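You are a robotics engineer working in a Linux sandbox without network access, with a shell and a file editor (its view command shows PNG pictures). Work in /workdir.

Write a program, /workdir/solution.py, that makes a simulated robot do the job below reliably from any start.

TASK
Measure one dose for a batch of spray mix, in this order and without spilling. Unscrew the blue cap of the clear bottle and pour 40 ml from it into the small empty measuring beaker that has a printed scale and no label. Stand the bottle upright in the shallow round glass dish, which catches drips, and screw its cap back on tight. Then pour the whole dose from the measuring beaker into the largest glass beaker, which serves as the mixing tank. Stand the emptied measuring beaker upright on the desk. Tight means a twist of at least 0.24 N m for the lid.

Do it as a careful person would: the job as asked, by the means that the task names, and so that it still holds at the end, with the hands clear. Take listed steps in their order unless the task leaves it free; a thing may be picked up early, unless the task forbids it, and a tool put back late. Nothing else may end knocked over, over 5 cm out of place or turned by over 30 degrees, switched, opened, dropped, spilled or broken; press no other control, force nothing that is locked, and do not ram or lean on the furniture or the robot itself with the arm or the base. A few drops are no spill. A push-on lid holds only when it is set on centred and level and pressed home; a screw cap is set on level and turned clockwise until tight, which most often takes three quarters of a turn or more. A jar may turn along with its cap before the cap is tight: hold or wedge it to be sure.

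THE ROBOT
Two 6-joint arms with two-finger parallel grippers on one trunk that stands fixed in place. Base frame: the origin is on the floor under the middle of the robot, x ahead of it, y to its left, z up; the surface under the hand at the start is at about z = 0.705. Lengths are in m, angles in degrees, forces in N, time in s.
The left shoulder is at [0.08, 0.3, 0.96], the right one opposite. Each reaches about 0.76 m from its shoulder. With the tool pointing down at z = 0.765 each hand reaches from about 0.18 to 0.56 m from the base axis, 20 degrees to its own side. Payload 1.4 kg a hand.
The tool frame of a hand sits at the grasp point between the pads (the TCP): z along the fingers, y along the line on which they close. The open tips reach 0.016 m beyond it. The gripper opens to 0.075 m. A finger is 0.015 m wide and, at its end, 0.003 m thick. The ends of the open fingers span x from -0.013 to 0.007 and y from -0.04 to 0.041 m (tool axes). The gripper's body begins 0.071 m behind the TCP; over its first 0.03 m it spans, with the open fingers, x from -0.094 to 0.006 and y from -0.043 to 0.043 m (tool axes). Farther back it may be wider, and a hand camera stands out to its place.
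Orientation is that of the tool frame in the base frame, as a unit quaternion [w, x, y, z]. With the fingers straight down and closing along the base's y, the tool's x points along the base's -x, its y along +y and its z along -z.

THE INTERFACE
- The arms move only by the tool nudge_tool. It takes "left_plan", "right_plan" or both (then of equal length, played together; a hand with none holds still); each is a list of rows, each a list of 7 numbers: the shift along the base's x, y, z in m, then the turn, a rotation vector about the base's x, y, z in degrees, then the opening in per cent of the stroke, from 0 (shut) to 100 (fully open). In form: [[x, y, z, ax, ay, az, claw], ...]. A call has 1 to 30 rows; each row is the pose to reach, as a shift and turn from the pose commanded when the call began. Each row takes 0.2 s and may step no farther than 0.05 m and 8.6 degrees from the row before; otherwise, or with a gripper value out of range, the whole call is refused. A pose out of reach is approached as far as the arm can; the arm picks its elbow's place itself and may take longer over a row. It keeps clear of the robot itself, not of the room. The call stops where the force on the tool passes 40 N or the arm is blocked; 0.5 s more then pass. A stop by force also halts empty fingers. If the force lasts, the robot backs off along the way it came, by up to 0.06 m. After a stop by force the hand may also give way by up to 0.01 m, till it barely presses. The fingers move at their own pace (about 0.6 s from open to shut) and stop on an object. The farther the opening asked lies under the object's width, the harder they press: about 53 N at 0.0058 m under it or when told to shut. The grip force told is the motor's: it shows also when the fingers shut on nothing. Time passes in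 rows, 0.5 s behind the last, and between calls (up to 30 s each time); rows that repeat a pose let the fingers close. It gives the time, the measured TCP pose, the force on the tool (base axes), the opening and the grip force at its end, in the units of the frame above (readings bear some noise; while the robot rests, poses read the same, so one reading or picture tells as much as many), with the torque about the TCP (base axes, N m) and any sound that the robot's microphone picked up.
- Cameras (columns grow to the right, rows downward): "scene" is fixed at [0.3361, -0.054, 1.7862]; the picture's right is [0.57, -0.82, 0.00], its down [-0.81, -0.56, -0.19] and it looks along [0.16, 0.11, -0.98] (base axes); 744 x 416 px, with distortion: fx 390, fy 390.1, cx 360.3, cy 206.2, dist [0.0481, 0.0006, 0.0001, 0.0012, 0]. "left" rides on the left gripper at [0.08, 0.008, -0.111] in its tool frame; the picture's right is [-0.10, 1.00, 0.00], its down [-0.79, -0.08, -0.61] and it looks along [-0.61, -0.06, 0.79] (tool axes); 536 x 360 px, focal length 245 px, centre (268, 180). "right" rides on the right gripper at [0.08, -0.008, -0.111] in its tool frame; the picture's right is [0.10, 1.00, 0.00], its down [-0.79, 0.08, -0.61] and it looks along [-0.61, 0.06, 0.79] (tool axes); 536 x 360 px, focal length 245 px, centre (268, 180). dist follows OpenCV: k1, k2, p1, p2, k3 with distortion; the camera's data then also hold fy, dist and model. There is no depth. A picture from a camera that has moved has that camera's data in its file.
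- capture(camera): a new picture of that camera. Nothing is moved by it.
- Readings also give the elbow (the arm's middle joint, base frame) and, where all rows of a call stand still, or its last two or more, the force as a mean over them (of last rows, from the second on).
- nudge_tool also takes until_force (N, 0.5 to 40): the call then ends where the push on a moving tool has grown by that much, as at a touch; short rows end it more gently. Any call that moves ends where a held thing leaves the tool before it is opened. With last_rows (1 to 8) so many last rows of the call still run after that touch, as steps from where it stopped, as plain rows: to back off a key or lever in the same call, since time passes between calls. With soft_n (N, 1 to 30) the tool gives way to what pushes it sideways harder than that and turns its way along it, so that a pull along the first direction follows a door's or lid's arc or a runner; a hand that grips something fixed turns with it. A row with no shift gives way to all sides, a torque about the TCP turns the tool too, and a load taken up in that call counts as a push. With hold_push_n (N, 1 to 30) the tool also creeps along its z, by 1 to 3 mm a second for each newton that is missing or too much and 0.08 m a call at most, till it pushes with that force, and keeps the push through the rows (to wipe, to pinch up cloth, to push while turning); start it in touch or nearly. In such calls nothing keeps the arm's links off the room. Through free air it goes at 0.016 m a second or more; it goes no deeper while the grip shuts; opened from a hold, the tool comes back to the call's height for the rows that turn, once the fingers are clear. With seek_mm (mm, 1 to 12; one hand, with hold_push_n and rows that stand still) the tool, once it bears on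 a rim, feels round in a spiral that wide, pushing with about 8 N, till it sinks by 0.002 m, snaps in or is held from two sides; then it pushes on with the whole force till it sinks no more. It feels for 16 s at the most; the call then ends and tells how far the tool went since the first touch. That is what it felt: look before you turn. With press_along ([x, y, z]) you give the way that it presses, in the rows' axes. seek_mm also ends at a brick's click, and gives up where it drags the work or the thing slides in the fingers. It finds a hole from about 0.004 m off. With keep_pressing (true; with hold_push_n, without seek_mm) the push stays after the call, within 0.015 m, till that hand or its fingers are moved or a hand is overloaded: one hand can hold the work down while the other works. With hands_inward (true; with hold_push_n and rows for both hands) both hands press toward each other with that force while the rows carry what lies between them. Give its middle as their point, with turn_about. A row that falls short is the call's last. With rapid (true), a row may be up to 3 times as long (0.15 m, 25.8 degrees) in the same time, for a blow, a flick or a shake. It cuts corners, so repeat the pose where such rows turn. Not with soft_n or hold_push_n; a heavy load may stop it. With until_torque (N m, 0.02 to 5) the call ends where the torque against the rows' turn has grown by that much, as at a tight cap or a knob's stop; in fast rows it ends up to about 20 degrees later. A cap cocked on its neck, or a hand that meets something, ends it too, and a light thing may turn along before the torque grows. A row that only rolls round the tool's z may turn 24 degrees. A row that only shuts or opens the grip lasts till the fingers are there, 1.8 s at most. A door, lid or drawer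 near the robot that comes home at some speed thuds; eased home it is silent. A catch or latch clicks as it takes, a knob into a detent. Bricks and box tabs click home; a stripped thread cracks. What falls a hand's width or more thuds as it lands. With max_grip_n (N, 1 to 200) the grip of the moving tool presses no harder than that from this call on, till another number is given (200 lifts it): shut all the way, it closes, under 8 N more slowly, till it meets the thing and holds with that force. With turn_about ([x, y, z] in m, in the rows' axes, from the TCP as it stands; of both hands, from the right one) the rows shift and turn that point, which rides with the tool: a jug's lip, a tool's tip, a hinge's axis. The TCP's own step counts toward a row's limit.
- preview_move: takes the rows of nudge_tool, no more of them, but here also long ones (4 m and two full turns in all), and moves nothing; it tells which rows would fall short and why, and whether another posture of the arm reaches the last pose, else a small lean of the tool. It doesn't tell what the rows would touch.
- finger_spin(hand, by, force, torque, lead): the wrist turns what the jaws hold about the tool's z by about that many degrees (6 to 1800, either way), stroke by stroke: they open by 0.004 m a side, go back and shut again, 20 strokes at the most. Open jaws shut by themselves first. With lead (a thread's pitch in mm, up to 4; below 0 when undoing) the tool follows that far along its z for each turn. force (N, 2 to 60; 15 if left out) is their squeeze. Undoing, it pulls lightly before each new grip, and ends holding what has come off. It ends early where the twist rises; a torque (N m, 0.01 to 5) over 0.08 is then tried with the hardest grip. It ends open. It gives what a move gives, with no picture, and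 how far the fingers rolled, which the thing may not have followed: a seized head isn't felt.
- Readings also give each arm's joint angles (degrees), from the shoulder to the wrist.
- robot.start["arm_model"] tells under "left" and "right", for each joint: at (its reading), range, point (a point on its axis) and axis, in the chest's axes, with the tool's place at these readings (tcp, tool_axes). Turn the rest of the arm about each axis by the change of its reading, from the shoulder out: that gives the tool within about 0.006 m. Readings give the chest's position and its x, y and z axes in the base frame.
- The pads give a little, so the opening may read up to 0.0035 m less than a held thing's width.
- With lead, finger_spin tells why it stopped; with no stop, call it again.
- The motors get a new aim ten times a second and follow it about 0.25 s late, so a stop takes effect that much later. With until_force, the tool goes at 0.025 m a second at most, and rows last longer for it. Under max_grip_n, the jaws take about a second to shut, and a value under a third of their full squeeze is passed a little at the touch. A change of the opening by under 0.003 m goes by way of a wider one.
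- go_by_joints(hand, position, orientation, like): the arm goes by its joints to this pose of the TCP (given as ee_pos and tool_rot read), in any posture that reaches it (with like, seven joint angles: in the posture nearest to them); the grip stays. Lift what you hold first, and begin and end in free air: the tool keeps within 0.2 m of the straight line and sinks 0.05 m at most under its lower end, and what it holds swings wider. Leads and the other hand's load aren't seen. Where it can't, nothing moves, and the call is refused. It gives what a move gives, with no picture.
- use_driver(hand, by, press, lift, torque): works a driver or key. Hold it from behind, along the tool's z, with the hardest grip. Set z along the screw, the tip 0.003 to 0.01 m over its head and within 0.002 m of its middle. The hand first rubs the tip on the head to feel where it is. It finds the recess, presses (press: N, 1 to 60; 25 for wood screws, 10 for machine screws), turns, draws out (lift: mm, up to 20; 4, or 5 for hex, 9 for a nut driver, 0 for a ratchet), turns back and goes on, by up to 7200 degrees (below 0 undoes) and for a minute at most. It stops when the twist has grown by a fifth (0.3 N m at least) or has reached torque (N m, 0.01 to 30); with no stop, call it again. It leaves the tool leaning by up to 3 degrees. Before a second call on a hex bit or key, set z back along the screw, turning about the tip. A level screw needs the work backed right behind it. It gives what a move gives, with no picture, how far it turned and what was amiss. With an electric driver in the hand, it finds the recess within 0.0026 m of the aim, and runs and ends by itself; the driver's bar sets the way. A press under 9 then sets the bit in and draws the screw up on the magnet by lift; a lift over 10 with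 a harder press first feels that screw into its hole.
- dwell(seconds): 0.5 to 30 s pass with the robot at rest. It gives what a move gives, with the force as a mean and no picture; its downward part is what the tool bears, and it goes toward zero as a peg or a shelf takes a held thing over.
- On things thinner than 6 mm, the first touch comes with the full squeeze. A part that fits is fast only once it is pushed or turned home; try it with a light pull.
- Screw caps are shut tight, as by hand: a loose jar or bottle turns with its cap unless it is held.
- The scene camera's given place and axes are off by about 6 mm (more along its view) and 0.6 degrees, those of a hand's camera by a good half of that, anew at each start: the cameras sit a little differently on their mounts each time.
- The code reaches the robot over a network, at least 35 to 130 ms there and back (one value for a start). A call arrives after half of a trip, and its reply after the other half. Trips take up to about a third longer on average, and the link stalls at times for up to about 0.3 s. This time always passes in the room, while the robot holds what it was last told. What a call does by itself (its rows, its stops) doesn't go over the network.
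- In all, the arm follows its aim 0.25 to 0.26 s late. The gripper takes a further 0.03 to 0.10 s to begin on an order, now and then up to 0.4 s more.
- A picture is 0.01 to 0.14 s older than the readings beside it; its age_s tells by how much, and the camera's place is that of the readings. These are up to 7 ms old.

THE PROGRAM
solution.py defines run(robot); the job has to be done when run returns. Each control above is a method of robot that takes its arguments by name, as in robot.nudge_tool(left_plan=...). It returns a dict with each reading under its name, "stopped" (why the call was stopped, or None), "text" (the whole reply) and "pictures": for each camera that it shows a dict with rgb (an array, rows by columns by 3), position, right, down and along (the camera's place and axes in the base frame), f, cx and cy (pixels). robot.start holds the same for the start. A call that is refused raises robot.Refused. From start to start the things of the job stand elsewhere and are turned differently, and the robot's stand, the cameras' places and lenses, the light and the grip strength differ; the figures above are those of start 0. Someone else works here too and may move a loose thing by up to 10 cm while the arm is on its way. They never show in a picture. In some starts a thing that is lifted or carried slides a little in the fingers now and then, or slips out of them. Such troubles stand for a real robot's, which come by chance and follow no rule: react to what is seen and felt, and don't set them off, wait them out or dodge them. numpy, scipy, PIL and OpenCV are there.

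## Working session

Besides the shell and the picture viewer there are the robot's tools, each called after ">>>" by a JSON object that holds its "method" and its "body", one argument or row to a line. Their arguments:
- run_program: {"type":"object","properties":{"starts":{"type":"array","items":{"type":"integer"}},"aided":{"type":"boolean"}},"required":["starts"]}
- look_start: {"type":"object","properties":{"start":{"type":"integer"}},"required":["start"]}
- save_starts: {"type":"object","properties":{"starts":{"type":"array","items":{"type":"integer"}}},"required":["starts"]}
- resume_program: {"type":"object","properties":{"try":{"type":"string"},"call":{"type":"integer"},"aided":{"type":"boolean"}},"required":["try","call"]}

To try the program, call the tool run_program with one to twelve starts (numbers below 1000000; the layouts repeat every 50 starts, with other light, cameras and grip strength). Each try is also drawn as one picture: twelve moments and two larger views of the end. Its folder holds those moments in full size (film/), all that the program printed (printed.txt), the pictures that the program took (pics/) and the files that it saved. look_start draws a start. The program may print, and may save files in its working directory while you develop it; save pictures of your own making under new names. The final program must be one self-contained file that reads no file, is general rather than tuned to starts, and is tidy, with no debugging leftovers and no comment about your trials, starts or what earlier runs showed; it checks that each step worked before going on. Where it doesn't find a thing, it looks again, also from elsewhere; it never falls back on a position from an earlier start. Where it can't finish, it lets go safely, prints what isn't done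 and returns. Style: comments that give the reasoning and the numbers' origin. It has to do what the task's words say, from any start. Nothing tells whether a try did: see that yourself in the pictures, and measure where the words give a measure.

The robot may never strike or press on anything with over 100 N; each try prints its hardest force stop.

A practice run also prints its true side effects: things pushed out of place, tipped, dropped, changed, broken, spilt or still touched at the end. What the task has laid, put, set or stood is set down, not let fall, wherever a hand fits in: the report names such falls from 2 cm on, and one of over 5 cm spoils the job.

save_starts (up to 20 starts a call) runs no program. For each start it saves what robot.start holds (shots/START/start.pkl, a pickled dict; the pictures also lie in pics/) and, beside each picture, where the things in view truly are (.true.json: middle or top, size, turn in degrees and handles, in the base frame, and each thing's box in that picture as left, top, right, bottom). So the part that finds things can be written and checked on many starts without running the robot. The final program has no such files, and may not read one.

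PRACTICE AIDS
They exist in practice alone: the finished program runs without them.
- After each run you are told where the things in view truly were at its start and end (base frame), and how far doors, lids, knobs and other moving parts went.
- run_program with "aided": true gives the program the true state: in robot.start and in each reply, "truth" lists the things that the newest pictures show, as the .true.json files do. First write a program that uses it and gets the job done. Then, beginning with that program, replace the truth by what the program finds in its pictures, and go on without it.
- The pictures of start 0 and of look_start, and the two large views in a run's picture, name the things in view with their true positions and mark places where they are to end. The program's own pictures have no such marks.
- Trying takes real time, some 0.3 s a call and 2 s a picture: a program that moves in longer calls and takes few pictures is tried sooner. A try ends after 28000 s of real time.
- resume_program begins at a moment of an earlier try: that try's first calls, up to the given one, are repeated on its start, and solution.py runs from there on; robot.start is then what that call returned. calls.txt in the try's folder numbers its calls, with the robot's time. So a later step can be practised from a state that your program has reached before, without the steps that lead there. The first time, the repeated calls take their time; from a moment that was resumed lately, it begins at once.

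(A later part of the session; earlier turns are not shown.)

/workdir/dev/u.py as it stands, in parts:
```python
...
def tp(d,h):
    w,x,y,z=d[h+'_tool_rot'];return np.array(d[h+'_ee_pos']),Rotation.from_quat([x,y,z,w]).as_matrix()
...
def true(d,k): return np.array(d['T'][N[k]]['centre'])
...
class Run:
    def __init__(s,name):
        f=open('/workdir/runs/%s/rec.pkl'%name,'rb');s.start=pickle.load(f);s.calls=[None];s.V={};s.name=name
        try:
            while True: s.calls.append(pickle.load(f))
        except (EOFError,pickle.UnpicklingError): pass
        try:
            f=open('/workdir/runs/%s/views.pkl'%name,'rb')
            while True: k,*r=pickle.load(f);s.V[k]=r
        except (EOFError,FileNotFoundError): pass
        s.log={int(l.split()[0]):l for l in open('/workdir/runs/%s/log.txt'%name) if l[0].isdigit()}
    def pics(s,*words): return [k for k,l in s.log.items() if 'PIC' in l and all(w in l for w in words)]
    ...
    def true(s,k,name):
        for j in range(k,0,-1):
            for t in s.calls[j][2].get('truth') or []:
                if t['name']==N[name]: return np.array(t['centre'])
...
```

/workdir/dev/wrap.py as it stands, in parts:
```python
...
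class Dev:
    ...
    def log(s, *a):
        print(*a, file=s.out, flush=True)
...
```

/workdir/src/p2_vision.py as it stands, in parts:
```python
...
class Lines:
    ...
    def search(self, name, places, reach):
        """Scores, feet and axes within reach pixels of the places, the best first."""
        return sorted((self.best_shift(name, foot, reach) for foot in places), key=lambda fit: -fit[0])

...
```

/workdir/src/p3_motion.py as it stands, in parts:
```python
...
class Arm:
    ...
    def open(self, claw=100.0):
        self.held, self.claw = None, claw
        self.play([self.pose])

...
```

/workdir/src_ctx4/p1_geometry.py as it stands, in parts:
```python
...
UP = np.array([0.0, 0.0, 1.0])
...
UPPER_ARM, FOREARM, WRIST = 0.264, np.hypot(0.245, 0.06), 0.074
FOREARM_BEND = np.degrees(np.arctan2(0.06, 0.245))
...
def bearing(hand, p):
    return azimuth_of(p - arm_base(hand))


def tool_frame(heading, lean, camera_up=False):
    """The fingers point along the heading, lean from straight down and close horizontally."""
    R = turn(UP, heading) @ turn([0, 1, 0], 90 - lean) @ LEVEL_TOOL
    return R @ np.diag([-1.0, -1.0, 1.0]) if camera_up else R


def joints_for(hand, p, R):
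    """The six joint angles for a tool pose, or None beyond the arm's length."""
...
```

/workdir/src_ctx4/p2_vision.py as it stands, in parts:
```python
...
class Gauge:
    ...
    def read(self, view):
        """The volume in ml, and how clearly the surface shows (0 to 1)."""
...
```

>>> {"method": "run_program", "body": {
  "starts": [1,2,4,5,6,9,10,18],
  "aided": true
}}

```text
start 1: the program ran to its end; ended at 118 s after 126 calls; force stops 2, the hardest at 40 N; side effects: none; picture: runs/012_start1/film.png
truly, at the start (base frame, m): working methanol bottle middle [0.365, -0.266, 0.771], turned 162.0 degrees; one hundred millilitre beaker middle [0.4, -0.07, 0.741], turned -90.0 degrees; petri dish middle [0.47, -0.347, 0.712], turned -99.0 degrees; large beaker middle [0.434, 0.245, 0.768], turned 167.0 degrees; preparation desk middle [0.65, 0.275, 0.354], turned -90.0 degrees; lid middle [0.365, -0.266, 0.833], turned 162.0 degrees; white bench wipe middle [0.594, 0.268, 0.708], its own corners [[0.52, 0.336, 0.708], [0.526, 0.199, 0.71], [0.664, 0.2, 0.708], [0.657, 0.338, 0.71]], 100% lying open; blank data disc middle [0.61, -0.3, 0.706], turned -107.0 degrees; solvent beaker middle [0.58, 0.47, 0.741], turned -90.0 degrees; red-capped sample vial middle [0.57, 0.12, 0.725], turned -110.0 degrees; extract beaker middle [0.61, -0.15, 0.735], turned -90.0 degrees; sample vial middle [0.61, 0.12, 0.725], turned -72.0 degrees; green-capped standard vial middle [0.57, 0.08, 0.725], turned -101.0 degrees; sample vial middle [0.61, 0.1, 0.725], turned -85.0 degrees; sample vial middle [0.61, 0.08, 0.725], turned -98.0 degrees; white-capped blank vial middle [0.57, 0.04, 0.725], turned -74.0 degrees
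truly, at the end (base frame, m): working methanol bottle middle [0.335, -0.178, 0.771], turned -170.0 degrees; one hundred millilitre beaker middle [0.4, -0.07, 0.741], turned -90.0 degrees; petri dish middle [0.47, -0.347, 0.712], turned -99.0 degrees; large beaker middle [0.434, 0.245, 0.768], turned 167.0 degrees; preparation desk middle [0.65, 0.275, 0.354], turned -90.0 degrees; lid middle [0.335, -0.178, 0.836], turned 133.0 degrees; extract beaker middle [0.61, -0.15, 0.735], turned -90.0 degrees; blank data disc middle [0.61, -0.3, 0.706], turned -107.0 degrees; sample vial middle [0.61, -0.02, 0.725], turned -96.0 degrees; white-capped blank vial middle [0.57, 0.04, 0.725], turned -74.0 degrees; sample vial middle [0.61, 0.02, 0.725], turned -70.0 degrees; vial rack of the day middle [0.59, 0.05, 0.714], turned -90.0 degrees; sample vial middle [0.61, 0.04, 0.725], turned -107.0 degrees; green-capped standard vial middle [0.57, 0.08, 0.725], turned -101.0 degrees; sample vial middle [0.61, 0.08, 0.725], turned -98.0 degrees; red-capped sample vial middle [0.57, 0.12, 0.725], turned -110.0 degrees
truly, parts that move: sniffer switch turns from -7 (shut) to 7 (open) degrees: -7 at the start, -7 to -7 on the way, -7 at the end; timer clear key slides from 0 (shut) to 2 (open) mm: -0 at the start, -0 to -0 on the way, -0 at the end; timer start key slides from 0 (shut) to 2 (open) mm: -0 at the start, -0 to -0 on the way, -0 at the end; timer min key slides from 0 (shut) to 2 (open) mm: -0 at the start, -0 to -0 on the way, -0 at the end
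While trying to unscrew the cap: the left hand's camera does not find the cap
While trying to unscrew the cap: the left hand's camera does not find the cap
While trying to unscrew the cap: the left arm was stopped: stopped in row 1 (left hand): the force on the tool passed its limit at 40 N (the readings are from after the stop); the commanded pose is now the measured one
While drawing back: the left arm was stopped: stopped in row 1 (left hand): the force on the tool passed its limit at 40 N (the readings are from after the stop); the commanded pose is now the measured one
Not done: unscrew the cap; pour 40 ml into the measuring beaker; stand the bottle in the dish; screw the cap on tight; slide the dish back to its place; pour the dose into the tank; stand the measuring beaker on the desk.

start 2: the program ran to its end; ended at 461 s after 375 calls; force stops 0; side effects: none; picture: runs/012_start2/film.png
truly, at the start (base frame, m): working methanol bottle middle [0.377, -0.258, 0.771], turned 0.0 degrees; one hundred millilitre beaker middle [0.45, -0.02, 0.741], turned -90.0 degrees; petri dish middle [0.518, -0.196, 0.712], turned -40.0 degrees; large beaker middle [0.373, 0.081, 0.768], turned 91.0 degrees; preparation desk middle [0.7, 0.325, 0.354], turned -90.0 degrees; lid middle [0.377, -0.258, 0.833], turned 0.0 degrees; red-capped sample vial middle [0.62, 0.17, 0.725], turned -110.0 degrees; white bench wipe middle [0.644, 0.318, 0.708], its own corners [[0.57, 0.386, 0.708], [0.576, 0.249, 0.71], [0.714, 0.25, 0.708], [0.707, 0.388, 0.71]], 100% lying open; blank data disc middle [0.66, -0.25, 0.706], turned -107.0 degrees; green-capped standard vial middle [0.62, 0.13, 0.725], turned -101.0 degrees; sample vial middle [0.66,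 0.17, 0.725], turned -72.0 degrees; sample vial middle [0.66, 0.15, 0.725], turned -85.0 degrees; white-capped blank vial middle [0.62, 0.09, 0.725], turned -74.0 degrees; sample vial middle [0.66, 0.13, 0.725], turned -98.0 degrees; solvent beaker middle [0.63, 0.52, 0.741], turned -90.0 degrees; vial rack of the day middle [0.64, 0.1, 0.714], turned -90.0 degrees
truly, at the end (base frame, m): working methanol bottle middle [0.524, -0.188, 0.775], turned -1.0 degrees; one hundred millilitre beaker middle [0.447, -0.017, 0.741], turned -91.0 degrees; petri dish middle [0.518, -0.185, 0.712], turned -38.0 degrees; large beaker middle [0.373, 0.081, 0.768], turned 91.0 degrees; preparation desk middle [0.7, 0.325, 0.354], turned -90.0 degrees; lid middle [0.524, -0.188, 0.837], turned 25.0 degrees
truly, parts that move: sniffer switch turns from -7 (shut) to 7 (open) degrees: -7 at the start, -7 to -7 on the way, -7 at the end; timer clear key slides from 0 (shut) to 2 (open) mm: -0 at the start, -0 to -0 on the way, -0 at the end; timer start key slides from 0 (shut) to 2 (open) mm: -0 at the start, -0 to -0 on the way, -0 at the end; timer min key slides from 0 (shut) to 2 (open) mm: -0 at the start, -0 to -0 on the way, -0 at the end
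The measuring beaker holds 40.5 ml.
While trying to stand the bottle in the dish: the dish is not under the bottle
The job is done.

start 4: the program ran to its end; ended at 346 s after 279 calls; force stops 0; side effects: none; picture: runs/012_start4/film.png
truly, at the start (base frame, m): working methanol bottle middle [0.501, -0.131, 0.771], turned -157.0 degrees; one hundred millilitre beaker middle [0.45, -0.02, 0.741], turned -90.0 degrees; petri dish middle [0.523, -0.27, 0.712], turned 101.0 degrees; large beaker middle [0.45, 0.195, 0.768], turned 158.0 degrees; preparation desk middle [0.7, 0.325, 0.354], turned -90.0 degrees; lid middle [0.501, -0.131, 0.833], turned -157.0 degrees; red-capped sample vial middle [0.62, 0.17, 0.725], turned -110.0 degrees; white bench wipe middle [0.644, 0.318, 0.708], its own corners [[0.57, 0.386, 0.708], [0.576, 0.249, 0.71], [0.714, 0.25, 0.708], [0.707, 0.388, 0.71]], 100% lying open; blank data disc middle [0.66, -0.25, 0.706], turned -107.0 degrees; green-capped standard vial middle [0.62, 0.13, 0.725], turned -101.0 degrees; sample vial middle [0.66, 0.17, 0.725], turned -72.0 degrees; sample vial middle [0.66, 0.15, 0.725], turned -85.0 degrees; white-capped blank vial middle [0.62, 0.09, 0.725], turned -74.0 degrees; sample vial middle [0.66, 0.13, 0.725], turned -98.0 degrees; solvent beaker middle [0.63, 0.52, 0.741], turned -90.0 degrees; vial rack of the day middle [0.64, 0.1, 0.714], turned -90.0 degrees
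truly, at the end (base frame, m): working methanol bottle middle [0.528, -0.267, 0.775], turned -178.0 degrees; one hundred millilitre beaker middle [0.454, -0.025, 0.741], turned -89.0 degrees; petri dish middle [0.523, -0.262, 0.712], turned 103.0 degrees; large beaker middle [0.45, 0.195, 0.768], turned 157.0 degrees; preparation desk middle [0.7, 0.325, 0.354], turned -90.0 degrees; lid middle [0.528, -0.267, 0.837], turned -152.0 degrees
truly, parts that move: timer min key slides from 0 (shut) to 2 (open) mm: -0 at the start, -0 to -0 on the way, -0 at the end; timer start key slides from 0 (shut) to 2 (open) mm: -0 at the start, -0 to -0 on the way, -0 at the end; timer clear key slides from 0 (shut) to 2 (open) mm: -0 at the start, -0 to -0 on the way, -0 at the end; sniffer switch turns from -7 (shut) to 7 (open) degrees: -7 at the start, -7 to -7 on the way, -7 at the end
The measuring beaker holds 39.3 ml.
While trying to stand the bottle in the dish: the dish is not under the bottle
The job is done.

start 5: the program ran to its end; ended at 419 s after 349 calls; force stops 0; side effects: none; picture: runs/012_start5/film.png
truly, at the start (base frame, m): working methanol bottle middle [0.532, -0.117, 0.771], turned 47.0 degrees; one hundred millilitre beaker middle [0.5, -0.02, 0.741], turned -90.0 degrees; petri dish middle [0.574, -0.282, 0.712], turned -174.0 degrees; large beaker middle [0.529, 0.263, 0.768], turned -75.0 degrees; preparation desk middle [0.75, 0.325, 0.354], turned -90.0 degrees; lid middle [0.532, -0.117, 0.833], turned 47.0 degrees; red-capped sample vial middle [0.67, 0.17, 0.725], turned -110.0 degrees; white bench wipe middle [0.694, 0.318, 0.708], its own corners [[0.62, 0.386, 0.708], [0.626, 0.249, 0.71], [0.764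, 0.25, 0.708], [0.757, 0.388, 0.71]], 100% lying open; green-capped standard vial middle [0.67, 0.13, 0.725], turned -101.0 degrees; blank data disc middle [0.71, -0.25, 0.706], turned -107.0 degrees; sample vial middle [0.71, 0.17, 0.725], turned -72.0 degrees; white-capped blank vial middle [0.67, 0.09, 0.725], turned -74.0 degrees; sample vial middle [0.71, 0.15, 0.725], turned -85.0 degrees; solvent beaker middle [0.68, 0.52, 0.741], turned -90.0 degrees; sample vial middle [0.71, 0.13, 0.725], turned -98.0 degrees; vial rack of the day middle [0.69, 0.1, 0.714], turned -90.0 degrees
truly, at the end (base frame, m): working methanol bottle middle [0.582, -0.277, 0.775], turned 31.0 degrees; one hundred millilitre beaker middle [0.444, 0.05, 0.741], turned -91.0 degrees; petri dish middle [0.58, -0.271, 0.712], turned -165.0 degrees; large beaker middle [0.53, 0.263, 0.768], turned -75.0 degrees; preparation desk middle [0.75, 0.325, 0.354], turned -90.0 degrees; lid middle [0.582, -0.277, 0.837], turned 6.0 degrees
truly, parts that move: timer min key slides from 0 (shut) to 2 (open) mm: -0 at the start, -0 to -0 on the way, -0 at the end; timer start key slides from 0 (shut) to 2 (open) mm: -0 at the start, -0 to -0 on the way, -0 at the end; sniffer switch turns from -7 (shut) to 7 (open) degrees: -7 at the start, -7 to -7 on the way, -7 at the end; timer clear key slides from 0 (shut) to 2 (open) mm: -0 at the start, -0 to -0 on the way, -0 at the end
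The measuring beaker holds 40.6 ml.
While trying to stand the bottle in the dish: the dish is not under the bottle
While trying to screw the cap on tight: the left hand's camera does not find the cap
The job is done.

start 6: the program ran to its end; ended at 367 s after 285 calls; force stops 0; side effects: none; picture: runs/012_start6/film.png
truly, at the start (base frame, m): working methanol bottle middle [0.331, -0.131, 0.771], turned 158.0 degrees; one hundred millilitre beaker middle [0.45, -0.02, 0.741], turned -90.0 degrees; petri dish middle [0.491, -0.339, 0.712], turned -107.0 degrees; large beaker middle [0.368, 0.189, 0.768], turned 97.0 degrees; preparation desk middle [0.7, 0.325, 0.354], turned -90.0 degrees; lid middle [0.331, -0.131, 0.833], turned 158.0 degrees; white bench wipe middle [0.644, 0.318, 0.708], its own corners [[0.57, 0.386, 0.708], [0.576, 0.249, 0.71], [0.714, 0.25, 0.708], [0.707, 0.388, 0.71]], 100% lying open; green-capped standard vial middle [0.62, 0.13, 0.725], turned -101.0 degrees; blank data disc middle [0.66, -0.25, 0.706], turned -107.0 degrees; sample vial middle [0.66, 0.17, 0.725], turned -72.0 degrees; sample vial middle [0.66, 0.15, 0.725], turned -85.0 degrees; white-capped blank vial middle [0.62, 0.09, 0.725], turned -74.0 degrees; sample vial middle [0.66, 0.13, 0.725], turned -98.0 degrees; solvent beaker middle [0.63, 0.52, 0.741], turned -90.0 degrees; vial rack of the day middle [0.64, 0.1, 0.714], turned -90.0 degrees; extract beaker middle [0.66, -0.1, 0.735], turned -90.0 degrees
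truly, at the end (base frame, m): working methanol bottle middle [0.505, -0.342, 0.775], turned 117.0 degrees; one hundred millilitre beaker middle [0.452, -0.027, 0.741], turned -91.0 degrees; petri dish middle [0.503, -0.335, 0.712], turned -109.0 degrees; large beaker middle [0.368, 0.189, 0.768], turned 97.0 degrees; preparation desk middle [0.7, 0.325, 0.354], turned -90.0 degrees; lid middle [0.505, -0.342, 0.837], turned 143.0 degrees
truly, parts that move: label print key slides from 0 (shut) to 2 (open) mm: -0 at the start, -0 to -0 on the way, -0 at the end; label printer switch turns from -7 (shut) to 7 (open) degrees: -7 at the start, -7 to -7 on the way, -7 at the end; timer min key slides from 0 (shut) to 2 (open) mm: -0 at the start, -0 to -0 on the way, -0 at the end; timer start key slides from 0 (shut) to 2 (open) mm: -0 at the start, -0 to -0 on the way, -0 at the end; sniffer switch turns from -7 (shut) to 7 (open) degrees: -7 at the start, -7 to -7 on the way, -7 at the end; timer clear key slides from 0 (shut) to 2 (open) mm: -0 at the start, -0 to -0 on the way, -0 at the end
The measuring beaker holds 40.9 ml.
The job is done.

start 9: the program ran to its end; ended at 345 s after 276 calls; force stops 0; side effects: none; picture: runs/012_start9/film.png
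truly, at the start (base frame, m): working methanol bottle middle [0.446, -0.286, 0.771], turned -3.0 degrees; one hundred millilitre beaker middle [0.5, -0.07, 0.741], turned -90.0 degrees; petri dish middle [0.62, -0.172, 0.712], turned -101.0 degrees; large beaker middle [0.414, 0.041, 0.768], turned 176.0 degrees; preparation desk middle [0.75, 0.275, 0.354], turned -90.0 degrees; lid middle [0.446, -0.286, 0.833], turned -3.0 degrees; white bench wipe middle [0.694, 0.268, 0.708], its own corners [[0.62, 0.336, 0.708], [0.626, 0.199, 0.71], [0.764, 0.2, 0.708], [0.757, 0.338, 0.71]], 100% lying open; blank data disc middle [0.71, -0.3, 0.706], turned -107.0 degrees; solvent beaker middle [0.68, 0.47, 0.741], turned -90.0 degrees; red-capped sample vial middle [0.67, 0.12, 0.725], turned -110.0 degrees; extract beaker middle [0.71, -0.15, 0.735], turned -90.0 degrees; green-capped standard vial middle [0.67, 0.08, 0.725], turned -101.0 degrees; sample vial middle [0.71, 0.12, 0.725], turned -72.0 degrees; sample vial middle [0.71, 0.1, 0.725], turned -85.0 degrees; white-capped blank vial middle [0.67, 0.04, 0.725], turned -74.0 degrees; sample vial middle [0.71, 0.08, 0.725], turned -98.0 degrees
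truly, at the end (base frame, m): working methanol bottle middle [0.624, -0.164, 0.775], turned 0.0 degrees; one hundred millilitre beaker middle [0.505, -0.068, 0.741], turned -90.0 degrees; petri dish middle [0.618, -0.162, 0.712], turned -97.0 degrees; large beaker middle [0.414, 0.041, 0.768], turned 176.0 degrees; preparation desk middle [0.75, 0.275, 0.354], turned -90.0 degrees
truly, parts that move: sniffer switch turns from -7 (shut) to 7 (open) degrees: -7 at the start, -7 to -7 on the way, -7 at the end; timer clear key slides from 0 (shut) to 2 (open) mm: -0 at the start, -0 to -0 on the way, -0 at the end; timer start key slides from 0 (shut) to 2 (open) mm: -0 at the start, -0 to -0 on the way, -0 at the end; timer min key slides from 0 (shut) to 2 (open) mm: -0 at the start, -0 to -0 on the way, -0 at the end
The measuring beaker holds 39.2 ml.
The job is done.

start 10: the program ran to its end; ended at 321 s after 261 calls; force stops 0; side effects: none; picture: runs/012_start10/film.png
truly, at the start (base frame, m): working methanol bottle middle [0.38, -0.26, 0.771], turned -109.0 degrees; one hundred millilitre beaker middle [0.45, -0.02, 0.741], turned -90.0 degrees; petri dish middle [0.573, -0.115, 0.712], turned -92.0 degrees; large beaker middle [0.372, 0.196, 0.768], turned -63.0 degrees; preparation desk middle [0.7, 0.325, 0.354], turned -90.0 degrees; lid middle [0.38, -0.26, 0.833], turned -109.0 degrees; white bench wipe middle [0.644, 0.318, 0.708], its own corners [[0.57, 0.386, 0.708], [0.576, 0.249, 0.71], [0.714, 0.25, 0.708], [0.707, 0.388, 0.71]], 100% lying open; red-capped sample vial middle [0.62, 0.17, 0.725], turned -110.0 degrees; blank data disc middle [0.66, -0.25, 0.706], turned -107.0 degrees; green-capped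 standard vial middle [0.62, 0.13, 0.725], turned -101.0 degrees; sample vial middle [0.66, 0.17, 0.725], turned -72.0 degrees; sample vial middle [0.66, 0.15, 0.725], turned -85.0 degrees; white-capped blank vial middle [0.62, 0.09, 0.725], turned -74.0 degrees; solvent beaker middle [0.63, 0.52, 0.741], turned -90.0 degrees; sample vial middle [0.66, 0.13, 0.725], turned -98.0 degrees; vial rack of the day middle [0.64, 0.1, 0.714], turned -90.0 degrees
truly, at the end (base frame, m): working methanol bottle middle [0.582, -0.109, 0.775], turned -107.0 degrees; one hundred millilitre beaker middle [0.456, -0.025, 0.741], turned -84.0 degrees; petri dish middle [0.575, -0.108, 0.712], turned -100.0 degrees; large beaker middle [0.372, 0.196, 0.768], turned -63.0 degrees; preparation desk middle [0.7, 0.325, 0.354], turned -90.0 degrees
truly, parts that move: sniffer switch turns from -7 (shut) to 7 (open) degrees: -7 at the start, -7 to -7 on the way, -7 at the end; timer clear key slides from 0 (shut) to 2 (open) mm: -0 at the start, -0 to -0 on the way, -0 at the end; timer start key slides from 0 (shut) to 2 (open) mm: -0 at the start, -0 to -0 on the way, -0 at the end; timer min key slides from 0 (shut) to 2 (open) mm: -0 at the start, -0 to -0 on the way, -0 at the end
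The measuring beaker holds 40.1 ml.
The job is done.

start 18: the program ran to its end; ended at 387 s after 343 calls; force stops 0; side effects: none; picture: runs/012_start18/film.png
truly, at the start (base frame, m): working methanol bottle middle [0.41, -0.231, 0.771], turned -151.0 degrees; one hundred millilitre beaker middle [0.45, -0.07, 0.741], turned -90.0 degrees; petri dish middle [0.511, -0.421, 0.712], turned 41.0 degrees; large beaker middle [0.368, 0.174, 0.768], turned -142.0 degrees; preparation desk middle [0.7, 0.275, 0.354], turned -90.0 degrees; lid middle [0.41, -0.231, 0.833], turned -151.0 degrees; white bench wipe middle [0.644, 0.268, 0.708], its own corners [[0.57, 0.336, 0.708], [0.576, 0.199, 0.71], [0.714, 0.2, 0.708], [0.707, 0.338, 0.71]], 100% lying open; blank data disc middle [0.66, -0.3, 0.706], turned -107.0 degrees; solvent beaker middle [0.63, 0.47, 0.741], turned -90.0 degrees; red-capped sample vial middle [0.62, 0.12, 0.725], turned -110.0 degrees; extract beaker middle [0.66, -0.15, 0.735], turned -90.0 degrees; green-capped standard vial middle [0.62, 0.08, 0.725], turned -101.0 degrees; sample vial middle [0.66, 0.12, 0.725], turned -72.0 degrees; sample vial middle [0.66, 0.1, 0.725], turned -85.0 degrees; sample vial middle [0.66, 0.08, 0.725], turned -98.0 degrees; white-capped blank vial middle [0.62, 0.04, 0.725], turned -74.0 degrees
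truly, at the end (base frame, m): working methanol bottle middle [0.522, -0.419, 0.775], turned -177.0 degrees; one hundred millilitre beaker middle [0.453, -0.075, 0.741], turned -91.0 degrees; petri dish middle [0.519, -0.412, 0.712], turned 48.0 degrees; large beaker middle [0.368, 0.174, 0.768], turned -142.0 degrees; preparation desk middle [0.7, 0.275, 0.354], turned -90.0 degrees; lid middle [0.522, -0.419, 0.837], turned -154.0 degrees
truly, parts that move: timer min key slides from 0 (shut) to 2 (open) mm: -0 at the start, -0 to -0 on the way, -0 at the end; timer start key slides from 0 (shut) to 2 (open) mm: -0 at the start, -0 to -0 on the way, -0 at the end; timer clear key slides from 0 (shut) to 2 (open) mm: -0 at the start, -0 to -0 on the way, -0 at the end; sniffer switch turns from -7 (shut) to 7 (open) degrees: -7 at the start, -7 to -7 on the way, -7 at the end; label print key slides from 0 (shut) to 2 (open) mm: -0 at the start, -0 to -0 on the way, -0 at the end; syringe plunger slides from 0 (shut) to 40 (open) mm: -0 at the start, -0 to -0 on the way, -0 at the end
The measuring beaker holds 39.6 ml.
The job is done.
```

```bash
cd /workdir; cat dev/lg.sh; grep -n "TROUBLE" runs/012_start*/log.txt | cut -c1-170; grep -n "cap_from_side\|grip_cap\|twist" runs/012_start1/log.txt | tail -32 | cut -c1-230
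```

```text
#!/bin/bash
# lg.sh run from to [width]: compact log between first match of from and first later match of to
awk -v a="$2" -v b="$3" '$0~a{f=1} f&&$0~b&&n++>0{exit} f' /workdir/runs/$1/log.txt | grep -v " PIC \(left\|right\)$" | sed -E 's/^([0-9]+ t[0-9]+ )[a-z_]+>/\1/; s/ near\([^)]*\)//; s/ TXT:(.{0,70})[^|]*/ TXT:\1/' | awk '/^    /{sub(/^ +/,""); printf " {%s}",$0;next} {printf "\n%s",$0}' | cut -c1-${4:-230}; echo
runs/012_start1/log.txt:64:    recover TROUBLE the left hand's camera does not find the cap
runs/012_start1/log.txt:112:    recover TROUBLE the left hand's camera does not find the cap
runs/012_start2/log.txt:246:    recover TROUBLE the dish is not under the bottle
runs/012_start4/log.txt:211:    recover TROUBLE the dish is not under the bottle
runs/012_start5/log.txt:259:    recover TROUBLE the dish is not under the bottle
runs/012_start5/log.txt:345:    recover TROUBLE the left hand's camera does not find the cap
126:95 t88 uncap>reach_for_cap>grip_cap PIC left
127:    cap_from_side near(323.9,-191.3,850.6) -> (321.9,-192.9,851.3)
128:96 t89 uncap>reach_for_cap>grip_cap>settle L1 d(-2,-3,7) r(-1,-0,0) c72 ->(323,-195,862) F(8,-8,1) M(1,0,-8) o53.7 
129:97 t90 uncap>reach_for_cap>grip_cap>settle L1 d(-1,2,-7) r(1,1,-0) c72 ->(324,-194,864) F(6,-6,2) M(9,-4,-2) o53.7 
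130:98 t90 uncap>reach_for_cap>grip_cap PIC left
131:    cap_from_side near(321.9,-192.9,851.3) -> (326.0,-193.3,844.7)
132:99 t91 uncap>reach_for_cap>grip_cap>settle L1 d(2,0,-15) r(1,1,-0) c72 ->(325,-195,851) F(-10,10,-0) M(5,-5,6) o53.7 
133:100 t92 uncap>reach_for_cap>grip_cap>settle L1 d(1,1,-2) r(0,0,0) c72 ->(326,-194,850) F(5,-6,1) M(7,3,6) o53.7 
134:101 t93 uncap>reach_for_cap>grip_cap>shut_on L1 d(0,0,0) r(0,0,0) c0 ->(325,-196,850) F(3,-5,2) M(9,-9,6) o33.0  |B(335,-176,773) t4 y-171 |L(335,-172,837) t4 y12
135:102 t95 uncap>unscrew>twist L8 d(0,0,0) r(-0,-0,60) c0 ->(320,-204,859) F(4,-5,4) M(10,61,-19) o32.9  |B(333,-180,772) t2 y-170 |L(331,-179,837) t2 y71
136:103 t96 uncap>unscrew>regrip_cap>open L1 d(0,0,0) r(0,0,0) c72 ->(325,-196,851) F(-0,2,2) M(-6,6,3) o53.6  |L(333,-179,837) t1 y70
137:104 t98 uncap>unscrew>regrip_cap>twist L8 d(0,0,0) r(0,0,-59) c72 ->(325,-195,849) F(-8,10,-1) M(-3,-2,8) o53.9 
138:105 t98 uncap>unscrew>regrip_cap>grip_cap PIC left
139:    cap_from_side near(318.0,-201.2,853.6) -> (324.8,-203.9,855.6)
140:106 t100 uncap>unscrew>regrip_cap>grip_cap>settle L1 d(-1,-9,11) r(0,0,-1) c72 ->(326,-201,859) F(-11,14,-1) M(-2,-9,2) o53.8 
141:107 t100 uncap>unscrew>regrip_cap>grip_cap>settle L1 d(-1,-3,1) r(-0,-0,-0) c72 ->(325,-204,859) F(-7,9,-1) M(-2,-6,5) o53.8 
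142:108 t100 uncap>unscrew>regrip_cap>grip_cap PIC left
143:    cap_from_side near(324.8,-203.9,855.6) -> (323.2,-204.6,851.7)
144:109 t101 uncap>unscrew>regrip_cap>grip_cap>settle L1 d(-2,-1,-3) r(-0,0,0) c72 ->(323,-205,855) F(2,-2,1) M(5,1,3) o53.8 
145:110 t101 uncap>unscrew>regrip_cap>grip_cap PIC left
146:    cap_from_side near(323.2,-204.6,851.7) -> (322.6,-205.1,851.6)
147:111 t103 uncap>unscrew>regrip_cap>grip_cap>shut_on L1 d(0,0,0) r(0,0,0) c0 ->(324,-206,850) F(6,-6,1) M(-3,-8,4) o32.9 
148:112 t105 uncap>unscrew>twist L8 d(1,9,0) r(-0,0,60) c0 ->(323,-206,860) F(4,-8,1) M(3,7,-8) o32.9  |B(335,-182,773) t3 y-171 |L(335,-185,838) t5 y129
149:113 t106 uncap>unscrew>regrip_cap>open L1 d(0,0,0) r(0,0,0) c72 ->(323,-202,856) F(1,-2,0) M(-7,-1,-1) o53.8  |L(335,-185,837) t3 y132
150:114 t108 uncap>unscrew>regrip_cap>twist L7 d(-0,-7,8) r(0,-0,-59) c72 ->(325,-208,870) F(-9,9,0) M(-3,-8,7) o53.8  |L(335,-185,838) t6 y134
151:115 t108 uncap>unscrew>regrip_cap>grip_cap PIC left
152:    cap_from_side near(323.1,-206.4,862.0) -> (332.5,-216.1,869.0)
153:116 t109 uncap>unscrew>regrip_cap>grip_cap>settle L1 d(7,-8,3) r(1,1,-1) c72 ->(328,-211,871) F(-9,10,-1) M(-4,-1,1) o53.8  TXT:left hand out of reach, approached as far as the arm can: row 1 (row 1: the arm can't take that po
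154:117 t110 uncap>unscrew>regrip_cap>grip_cap>settle L1 d(5,-5,2) r(1,0,-0) c72 ->(337,-224,891) F(-5,6,2) M(-4,-7,10) o53.7  TXT:left hand out of reach, approached as far as the arm can: row 1 (row 1: the arm can't take that pos
155:118 t110 uncap>unscrew>regrip_cap>grip_cap PIC left
156:    cap_from_side near(332.5,-216.1,869.0) -> (346.6,-227.7,893.3)
157:119 t111 uncap>unscrew>regrip_cap>grip_cap>settle L1 d(9,-4,6) r(4,3,-0) c72 ->(329,-217,863) F(-8,11,-3) M(3,9,-7) o54.0  STOP:stopped in row 1 (left hand): the force on the tool passed its limit at 40 N (the readings are fro
```

View /workdir/runs/012_start9/film.png

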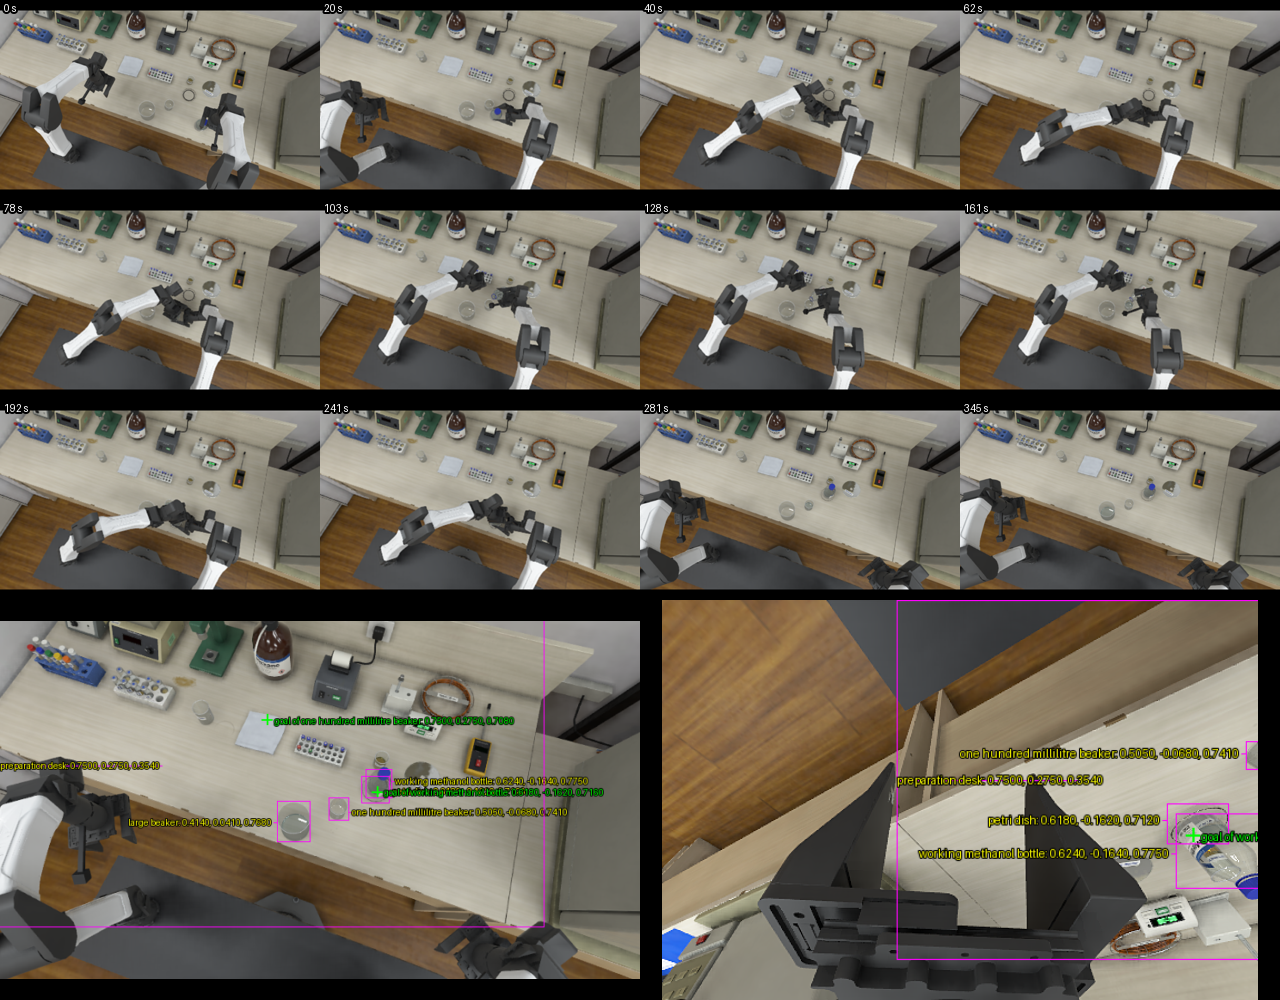

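```bash
cd /workdir; sed -n 1,75p runs/012_start1/log.txt | grep -v " PIC " | sed -E 's/^([0-9]+ t[0-9]+ )[a-z_]+>/\1/' | cut -c1-200 | sed -n 14,70p
```

```text
    fit_cap near(372.4,-266.6,835.7) -> (373.4,-266.1,835.8)
    plan_station (340,-180) 103 -125
16 t16 carry>lift>settle R4 d(0,0,35) r(0,0,0) c0 ->(371,-262,798) F(2,-2,-5) M(10,-7,-4) o65.0  |B(364,-267,795) t1 y162 |L(365,-266,857) t1 y162
17 t17 carry>lift>settle R1 d(3,0,11) r(1,-1,-0) c0 ->(371,-262,806) F(-2,1,-4) M(-7,-1,-3) o65.0  |B(363,-266,803) t1 y162 |L(364,-266,865) t1 y162
18 t18 carry>travel R5 d(-32,86,0) r(1,-1,29) c0 ->(342,-180,814) F(-2,0,-1) M(2,0,-8) o65.0  |B(337,-184,808) t1 y-169 |L(335,-184,870) t1 y-169
19 t19 carry>settle R1 d(-4,3,-8) r(-1,1,0) c0 ->(340,-176,806) F(3,-2,-4) M(18,-1,-3) o65.0  |B(335,-181,800) t1 y-169 |L(334,-180,862) t1 y-169
20 t21 put_down>lower_to_touch>settle R4 d(0,0,-24) r(0,0,0) c0 ->(337,-176,783) F(-2,1,-1) M(5,3,-3) o65.0  |B(332,-180,777) t1 y-169 |L(332,-179,839) t1 y-169
21 t21 put_down>lower_to_touch>settle R1 d(3,-1,-1) r(0,-0,-0) c0 ->(340,-176,780) F(-2,-0,-1) M(4,4,-1) o65.0  |B(335,-181,774) t1 y-169 |L(335,-180,836) t1 y-169
22 t22 put_down>lower_to_touch R1 d(-1,0,-6) r(0,-0,0) c0 ->(340,-176,777) F(-3,2,3) M(0,4,2) o65.0  |B(335,-180,772) t0 y-169 |L(335,-180,834) t0 y-169
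23 t23 put_down>lower_to_touch R1 d(-0,-0,-6) r(-1,-0,0) c0 ->(341,-176,777) F(-2,0,4) M(-16,9,-1) o65.0 
24 t24 straighten_bottle>relax R1 d(-0,-2,6) r(-0,0,0) c0 ->(342,-176,777) F(2,-1,-4) M(6,4,-6) o65.0 
25 t25 straighten_bottle>open R1 d(0,0,0) r(0,0,0) c100 ->(341,-176,777) F(2,-1,-2) M(0,-5,1) o75.0 
26 t26 straighten_bottle>shut_on R1 d(0,0,0) r(0,0,0) c0 ->(341,-176,777) F(1,-1,-1) M(10,4,-3) o64.8 
    fit_cap near(341.8,-178.4,838.8) -> (342.7,-180.0,838.9)
28 t32 reach_for_cap>travel L22 d(172,-553,-51) r(-45,-44,-148) c100 ->(367,-154,884) F(-11,9,-2) M(7,-7,7) o75.1 
29 t32 reach_for_cap>settle L1 d(-4,3,-6) r(0,1,-0) c100 ->(359,-148,867) F(10,-9,1) M(8,2,2) o75.1 
30 t33 reach_for_cap>settle L1 d(4,-3,11) r(-2,-1,-0) c100 ->(360,-150,872) F(-4,3,-2) M(2,-5,2) o75.1 
31 t34 reach_for_cap>wait L2 d(0,0,0) r(0,0,0) c100 ->(362,-152,878) F(-2,1,-0) M(6,-3,3) o75.1 
    cap_from_side near(342.7,-180.0,838.9) -> (331.5,-202.2,849.6)
33 t36 reach_for_cap>grip_cap>settle L5 d(-31,-50,-24) r(0,-0,0) c100 ->(331,-203,864) F(-6,8,-2) M(-6,4,-3) o75.1 
34 t37 reach_for_cap>grip_cap>settle L1 d(1,0,-10) r(1,0,0) c100 ->(333,-204,853) F(-6,8,-1) M(-6,0,0) o75.1 
    cap_from_side near(331.5,-202.2,849.6) -> (326.7,-205.6,848.6)
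36 t37 reach_for_cap>grip_cap>settle L1 d(-7,-1,-1) r(1,1,0) c100 ->(326,-205,847) F(-2,2,0) M(-8,3,-4) o75.1 
37 t38 reach_for_cap>grip_cap>settle L1 d(1,-1,6) r(-1,-0,-0) c100 ->(326,-204,847) F(-3,3,-2) M(-2,-3,3) o75.1 
    cap_from_side near(326.7,-205.6,848.6) -> (326.0,-205.5,848.9)
39 t39 reach_for_cap>grip_cap>settle L1 d(-0,-1,6) r(-1,-0,-0) c100 ->(326,-205,852) F(-4,6,-2) M(-7,-2,0) o75.1 
    cap_from_side near(326.0,-205.5,848.9) -> (325.6,-206.3,849.1)
41 t41 reach_for_cap>grip_cap>shut_on L1 d(0,0,0) r(0,0,0) c0 ->(326,-206,856) F(2,-1,0) M(-7,1,-5) o33.0 
42 t43 unscrew>twist L8 d(0,0,0) r(-0,-0,60) c0 ->(319,-206,858) F(4,-4,2) M(13,66,-8) o33.0  |B(335,-183,773) t4 y-169 |L(335,-187,835) t4 y-110
43 t44 unscrew>regrip_cap>open L1 d(0,0,0) r(0,0,0) c72 ->(327,-207,863) F(-0,2,1) M(-3,3,5) o53.8 
44 t46 unscrew>regrip_cap>twist L8 d(0,0,0) r(0,-0,-60) c72 ->(328,-211,871) F(-6,6,-1) M(-4,-4,3) o53.8 
    cap_from_side near(319.1,-206.5,851.3) -> (336.3,-217.3,869.5)
46 t47 unscrew>regrip_cap>grip_cap>settle L1 d(8,-6,2) r(2,2,0) c72 ->(336,-221,883) F(-7,6,1) M(-2,-9,8) o54.4  TXT:left hand out of reach, approached as far as the arm can: row 1 (row 1: the arm can
47 t48 unscrew>regrip_cap>grip_cap>settle L1 d(-0,4,-9) r(4,3,0) c72 ->(344,-232,905) F(-4,7,4) M(-17,-1,8) o54.2  TXT:left hand out of reach, approached as far as the arm can: row 1 (row 1: the arm c
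    cap_from_side near(336.3,-217.3,869.5) -> None
    recover TROUBLE the left hand's camera does not find the cap
    plan_station (343,-180) 103 -124
49 t49 reach_for_cap>travel L2 d(18,80,-27) r(8,5,1) c72 ->(344,-152,842) F(6,-5,0) M(-16,0,-4) o54.0  |B(334,-173,774) t7 y-170 |L(333,-165,836) t7 y-109
50 t51 reach_for_cap>settle L4 d(18,-1,37) r(-3,-5,2) c72 ->(363,-131,868) F(7,-7,1) M(-6,5,-2) o54.0  |L(334,-167,836) t7 y-109
51 t52 reach_for_cap>settle L2 d(-2,-21,11) r(-6,-1,-2) c72 ->(364,-148,879) F(11,-8,0) M(8,-2,-2) o54.0  |B(335,-175,774) t7 y-170
52 t53 reach_for_cap>wait L2 d(0,0,0) r(0,0,0) c72 ->(364,-148,878) F(4,-4,1) M(5,-2,3) o54.0 
    cap_from_side near(341.9,-181.0,839.6) -> (330.7,-188.7,851.0)
54 t54 reach_for_cap>grip_cap>settle L4 d(-33,-40,-23) r(-1,0,-1) c72 ->(330,-189,855) F(3,-2,1) M(1,4,-1) o54.0 
    cap_from_side near(330.7,-188.7,851.0) -> (324.1,-191.1,849.6)
56 t55 reach_for_cap>grip_cap>settle L1 d(-6,-2,-2) r(0,0,0) c72 ->(323,-191,850) F(10,-11,-1) M(-4,3,-7) o54.0 
```

View /workdir/runs/012_start1/film.png

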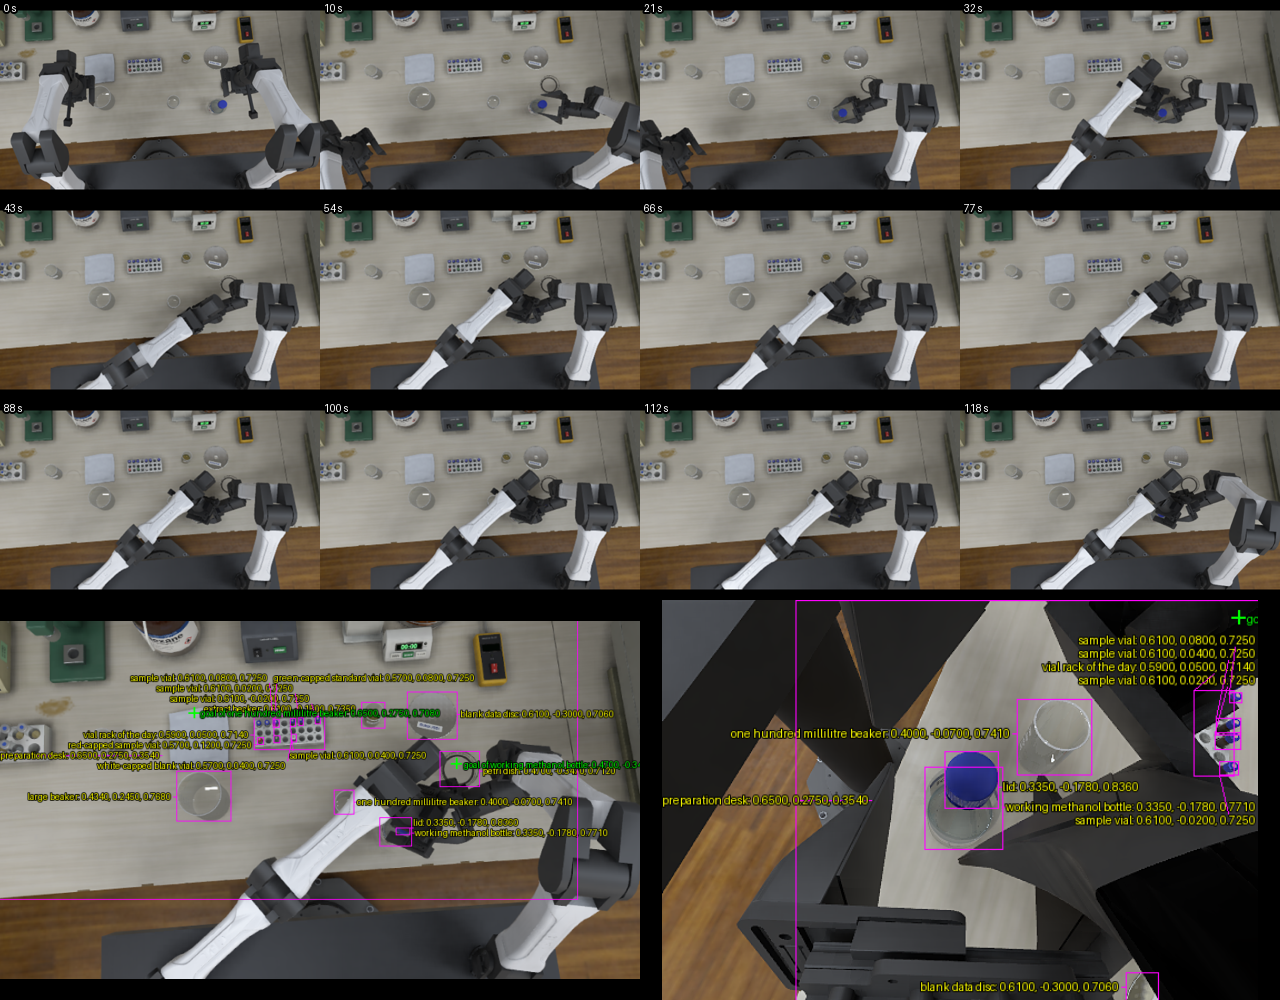

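```bash
cd /workdir/dev; cat > st.py <<'E'
from u import *
import re
def slack(p,R):
    q=joints_for('left',p,R)
    return np.nan if q is None else 1000*(UPPER_ARM + FOREARM - abs(UPPER_ARM + FOREARM * np.exp(1j * np.radians(q[2] - FOREARM_BEND))))
for n in sys.argv[1:]:
    r=Run(n);txt=open('/workdir/runs/%s/log.txt'%n).read()
    m=re.search(r'plan_station \((\S+),(\S+)\) (\S+) (\S+)',txt);x,y,h,f=map(float,m.groups());sp=np.array([x,y,837])/1000
    out='%s (%d,%d) sweep %d plan slack %s'%(n,x,y,f-bearing('left',sp),np.array([slack(sp,tool_frame(f+k,45)) for k in (0,30,60)]).round())
    for ph in ('uncap','recap'):
        ks=[k for k,l in r.log.items() if ph in l and 'shut_on L' in l]
        if not ks: continue
        d=np.array([tp(r.calls[k][2],'left')[0]-r.true(k,'cap')-.004*UP for k in ks])*1000
        out+=' | %s n%d pics%d slack %.0f dis%s sd%s'%(ph,len(ks),len(r.pics(ph,'grip_cap')),np.min([slack(*tp(r.calls[k][2],'left')) for k in ks]),d.mean(0).round(),d.std(0).round())
    print(out.replace('. ',' ').replace('.]',']'))
E
python st.py 012_start{1,2,4,5,6,9,10,18} 011_start{3,9,18}
```

```text
012_start1 (340,-180) sweep -65 plan slack [ 21  85 111] | uncap n5 pics25 slack 10 dis[-10 -25  12] sd[1 1 4]
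012_start2 (360,-160) sweep -65 plan slack [ 28  91 118] | uncap n5 pics13 slack 25 dis[-1 -7  2] sd[1 1 1] | recap n5 pics13 slack 111 dis[ 2 -3  4] sd[1 1 2]
012_start4 (380,-120) sweep -65 plan slack [ 47 111 138] | uncap n5 pics8 slack 39 dis[-1 -7  6] sd[1 1 1] | recap n5 pics10 slack 131 dis[-3 -6 10] sd[0 1 2]
012_start5 (420,-80) sweep -65 plan slack [ 51 116 143] | uncap n5 pics15 slack 45 dis[-1  2  5] sd[1 1 1] | recap n6 pics20 slack 128 dis[-2 -0  3] sd[1 1 2]
012_start6 (335,-129) sweep -64 plan slack [ 66 130 156] | uncap n5 pics16 slack 54 dis[ -6 -14   8] sd[1 1 3] | recap n5 pics15 slack 85 dis[ -5 -13  14] sd[0 1 1]
012_start9 (440,-120) sweep -65 plan slack [ 11  75 101] | uncap n5 pics14 slack 11 dis[-0  4  3] sd[1 1 2] | recap n5 pics12 slack 98 dis[1 3 1] sd[1 1 1]
012_start10 (400,-120) sweep -64 plan slack [ 36 100 126] | uncap n5 pics6 slack 36 dis[-4 -5  7] sd[0 1 1] | recap n5 pics12 slack 114 dis[-6 -8 12] sd[1 1 1]
012_start18 (360,-180) sweep -65 plan slack [ 12  75 101] | uncap n5 pics20 slack 0 dis[  0 -12  11] sd[1 1 5] | recap n5 pics18 slack 81 dis[-6 -9 16] sd[1 2 3]
011_start3 (355,-155) sweep -64 plan slack [ 35  98 124] | uncap n5 pics5 slack 35 dis[3 5 2] sd[1 1 1] | recap n6 pics6 slack 122 dis[ 5  3 -3] sd[2 2 1]
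011_start9 (420,-80) sweep -65 plan slack [ 51 116 143] | uncap n5 pics5 slack 51 dis[-1  4  1] sd[1 0 0] | recap n5 pics8 slack 95 dis[2 2 0] sd[1 2 2]
011_start18 (360,-180) sweep -65 plan slack [ 12  75 101] | uncap n5 pics5 slack nan dis[ -1 -10  10] sd[1 1 7]
```

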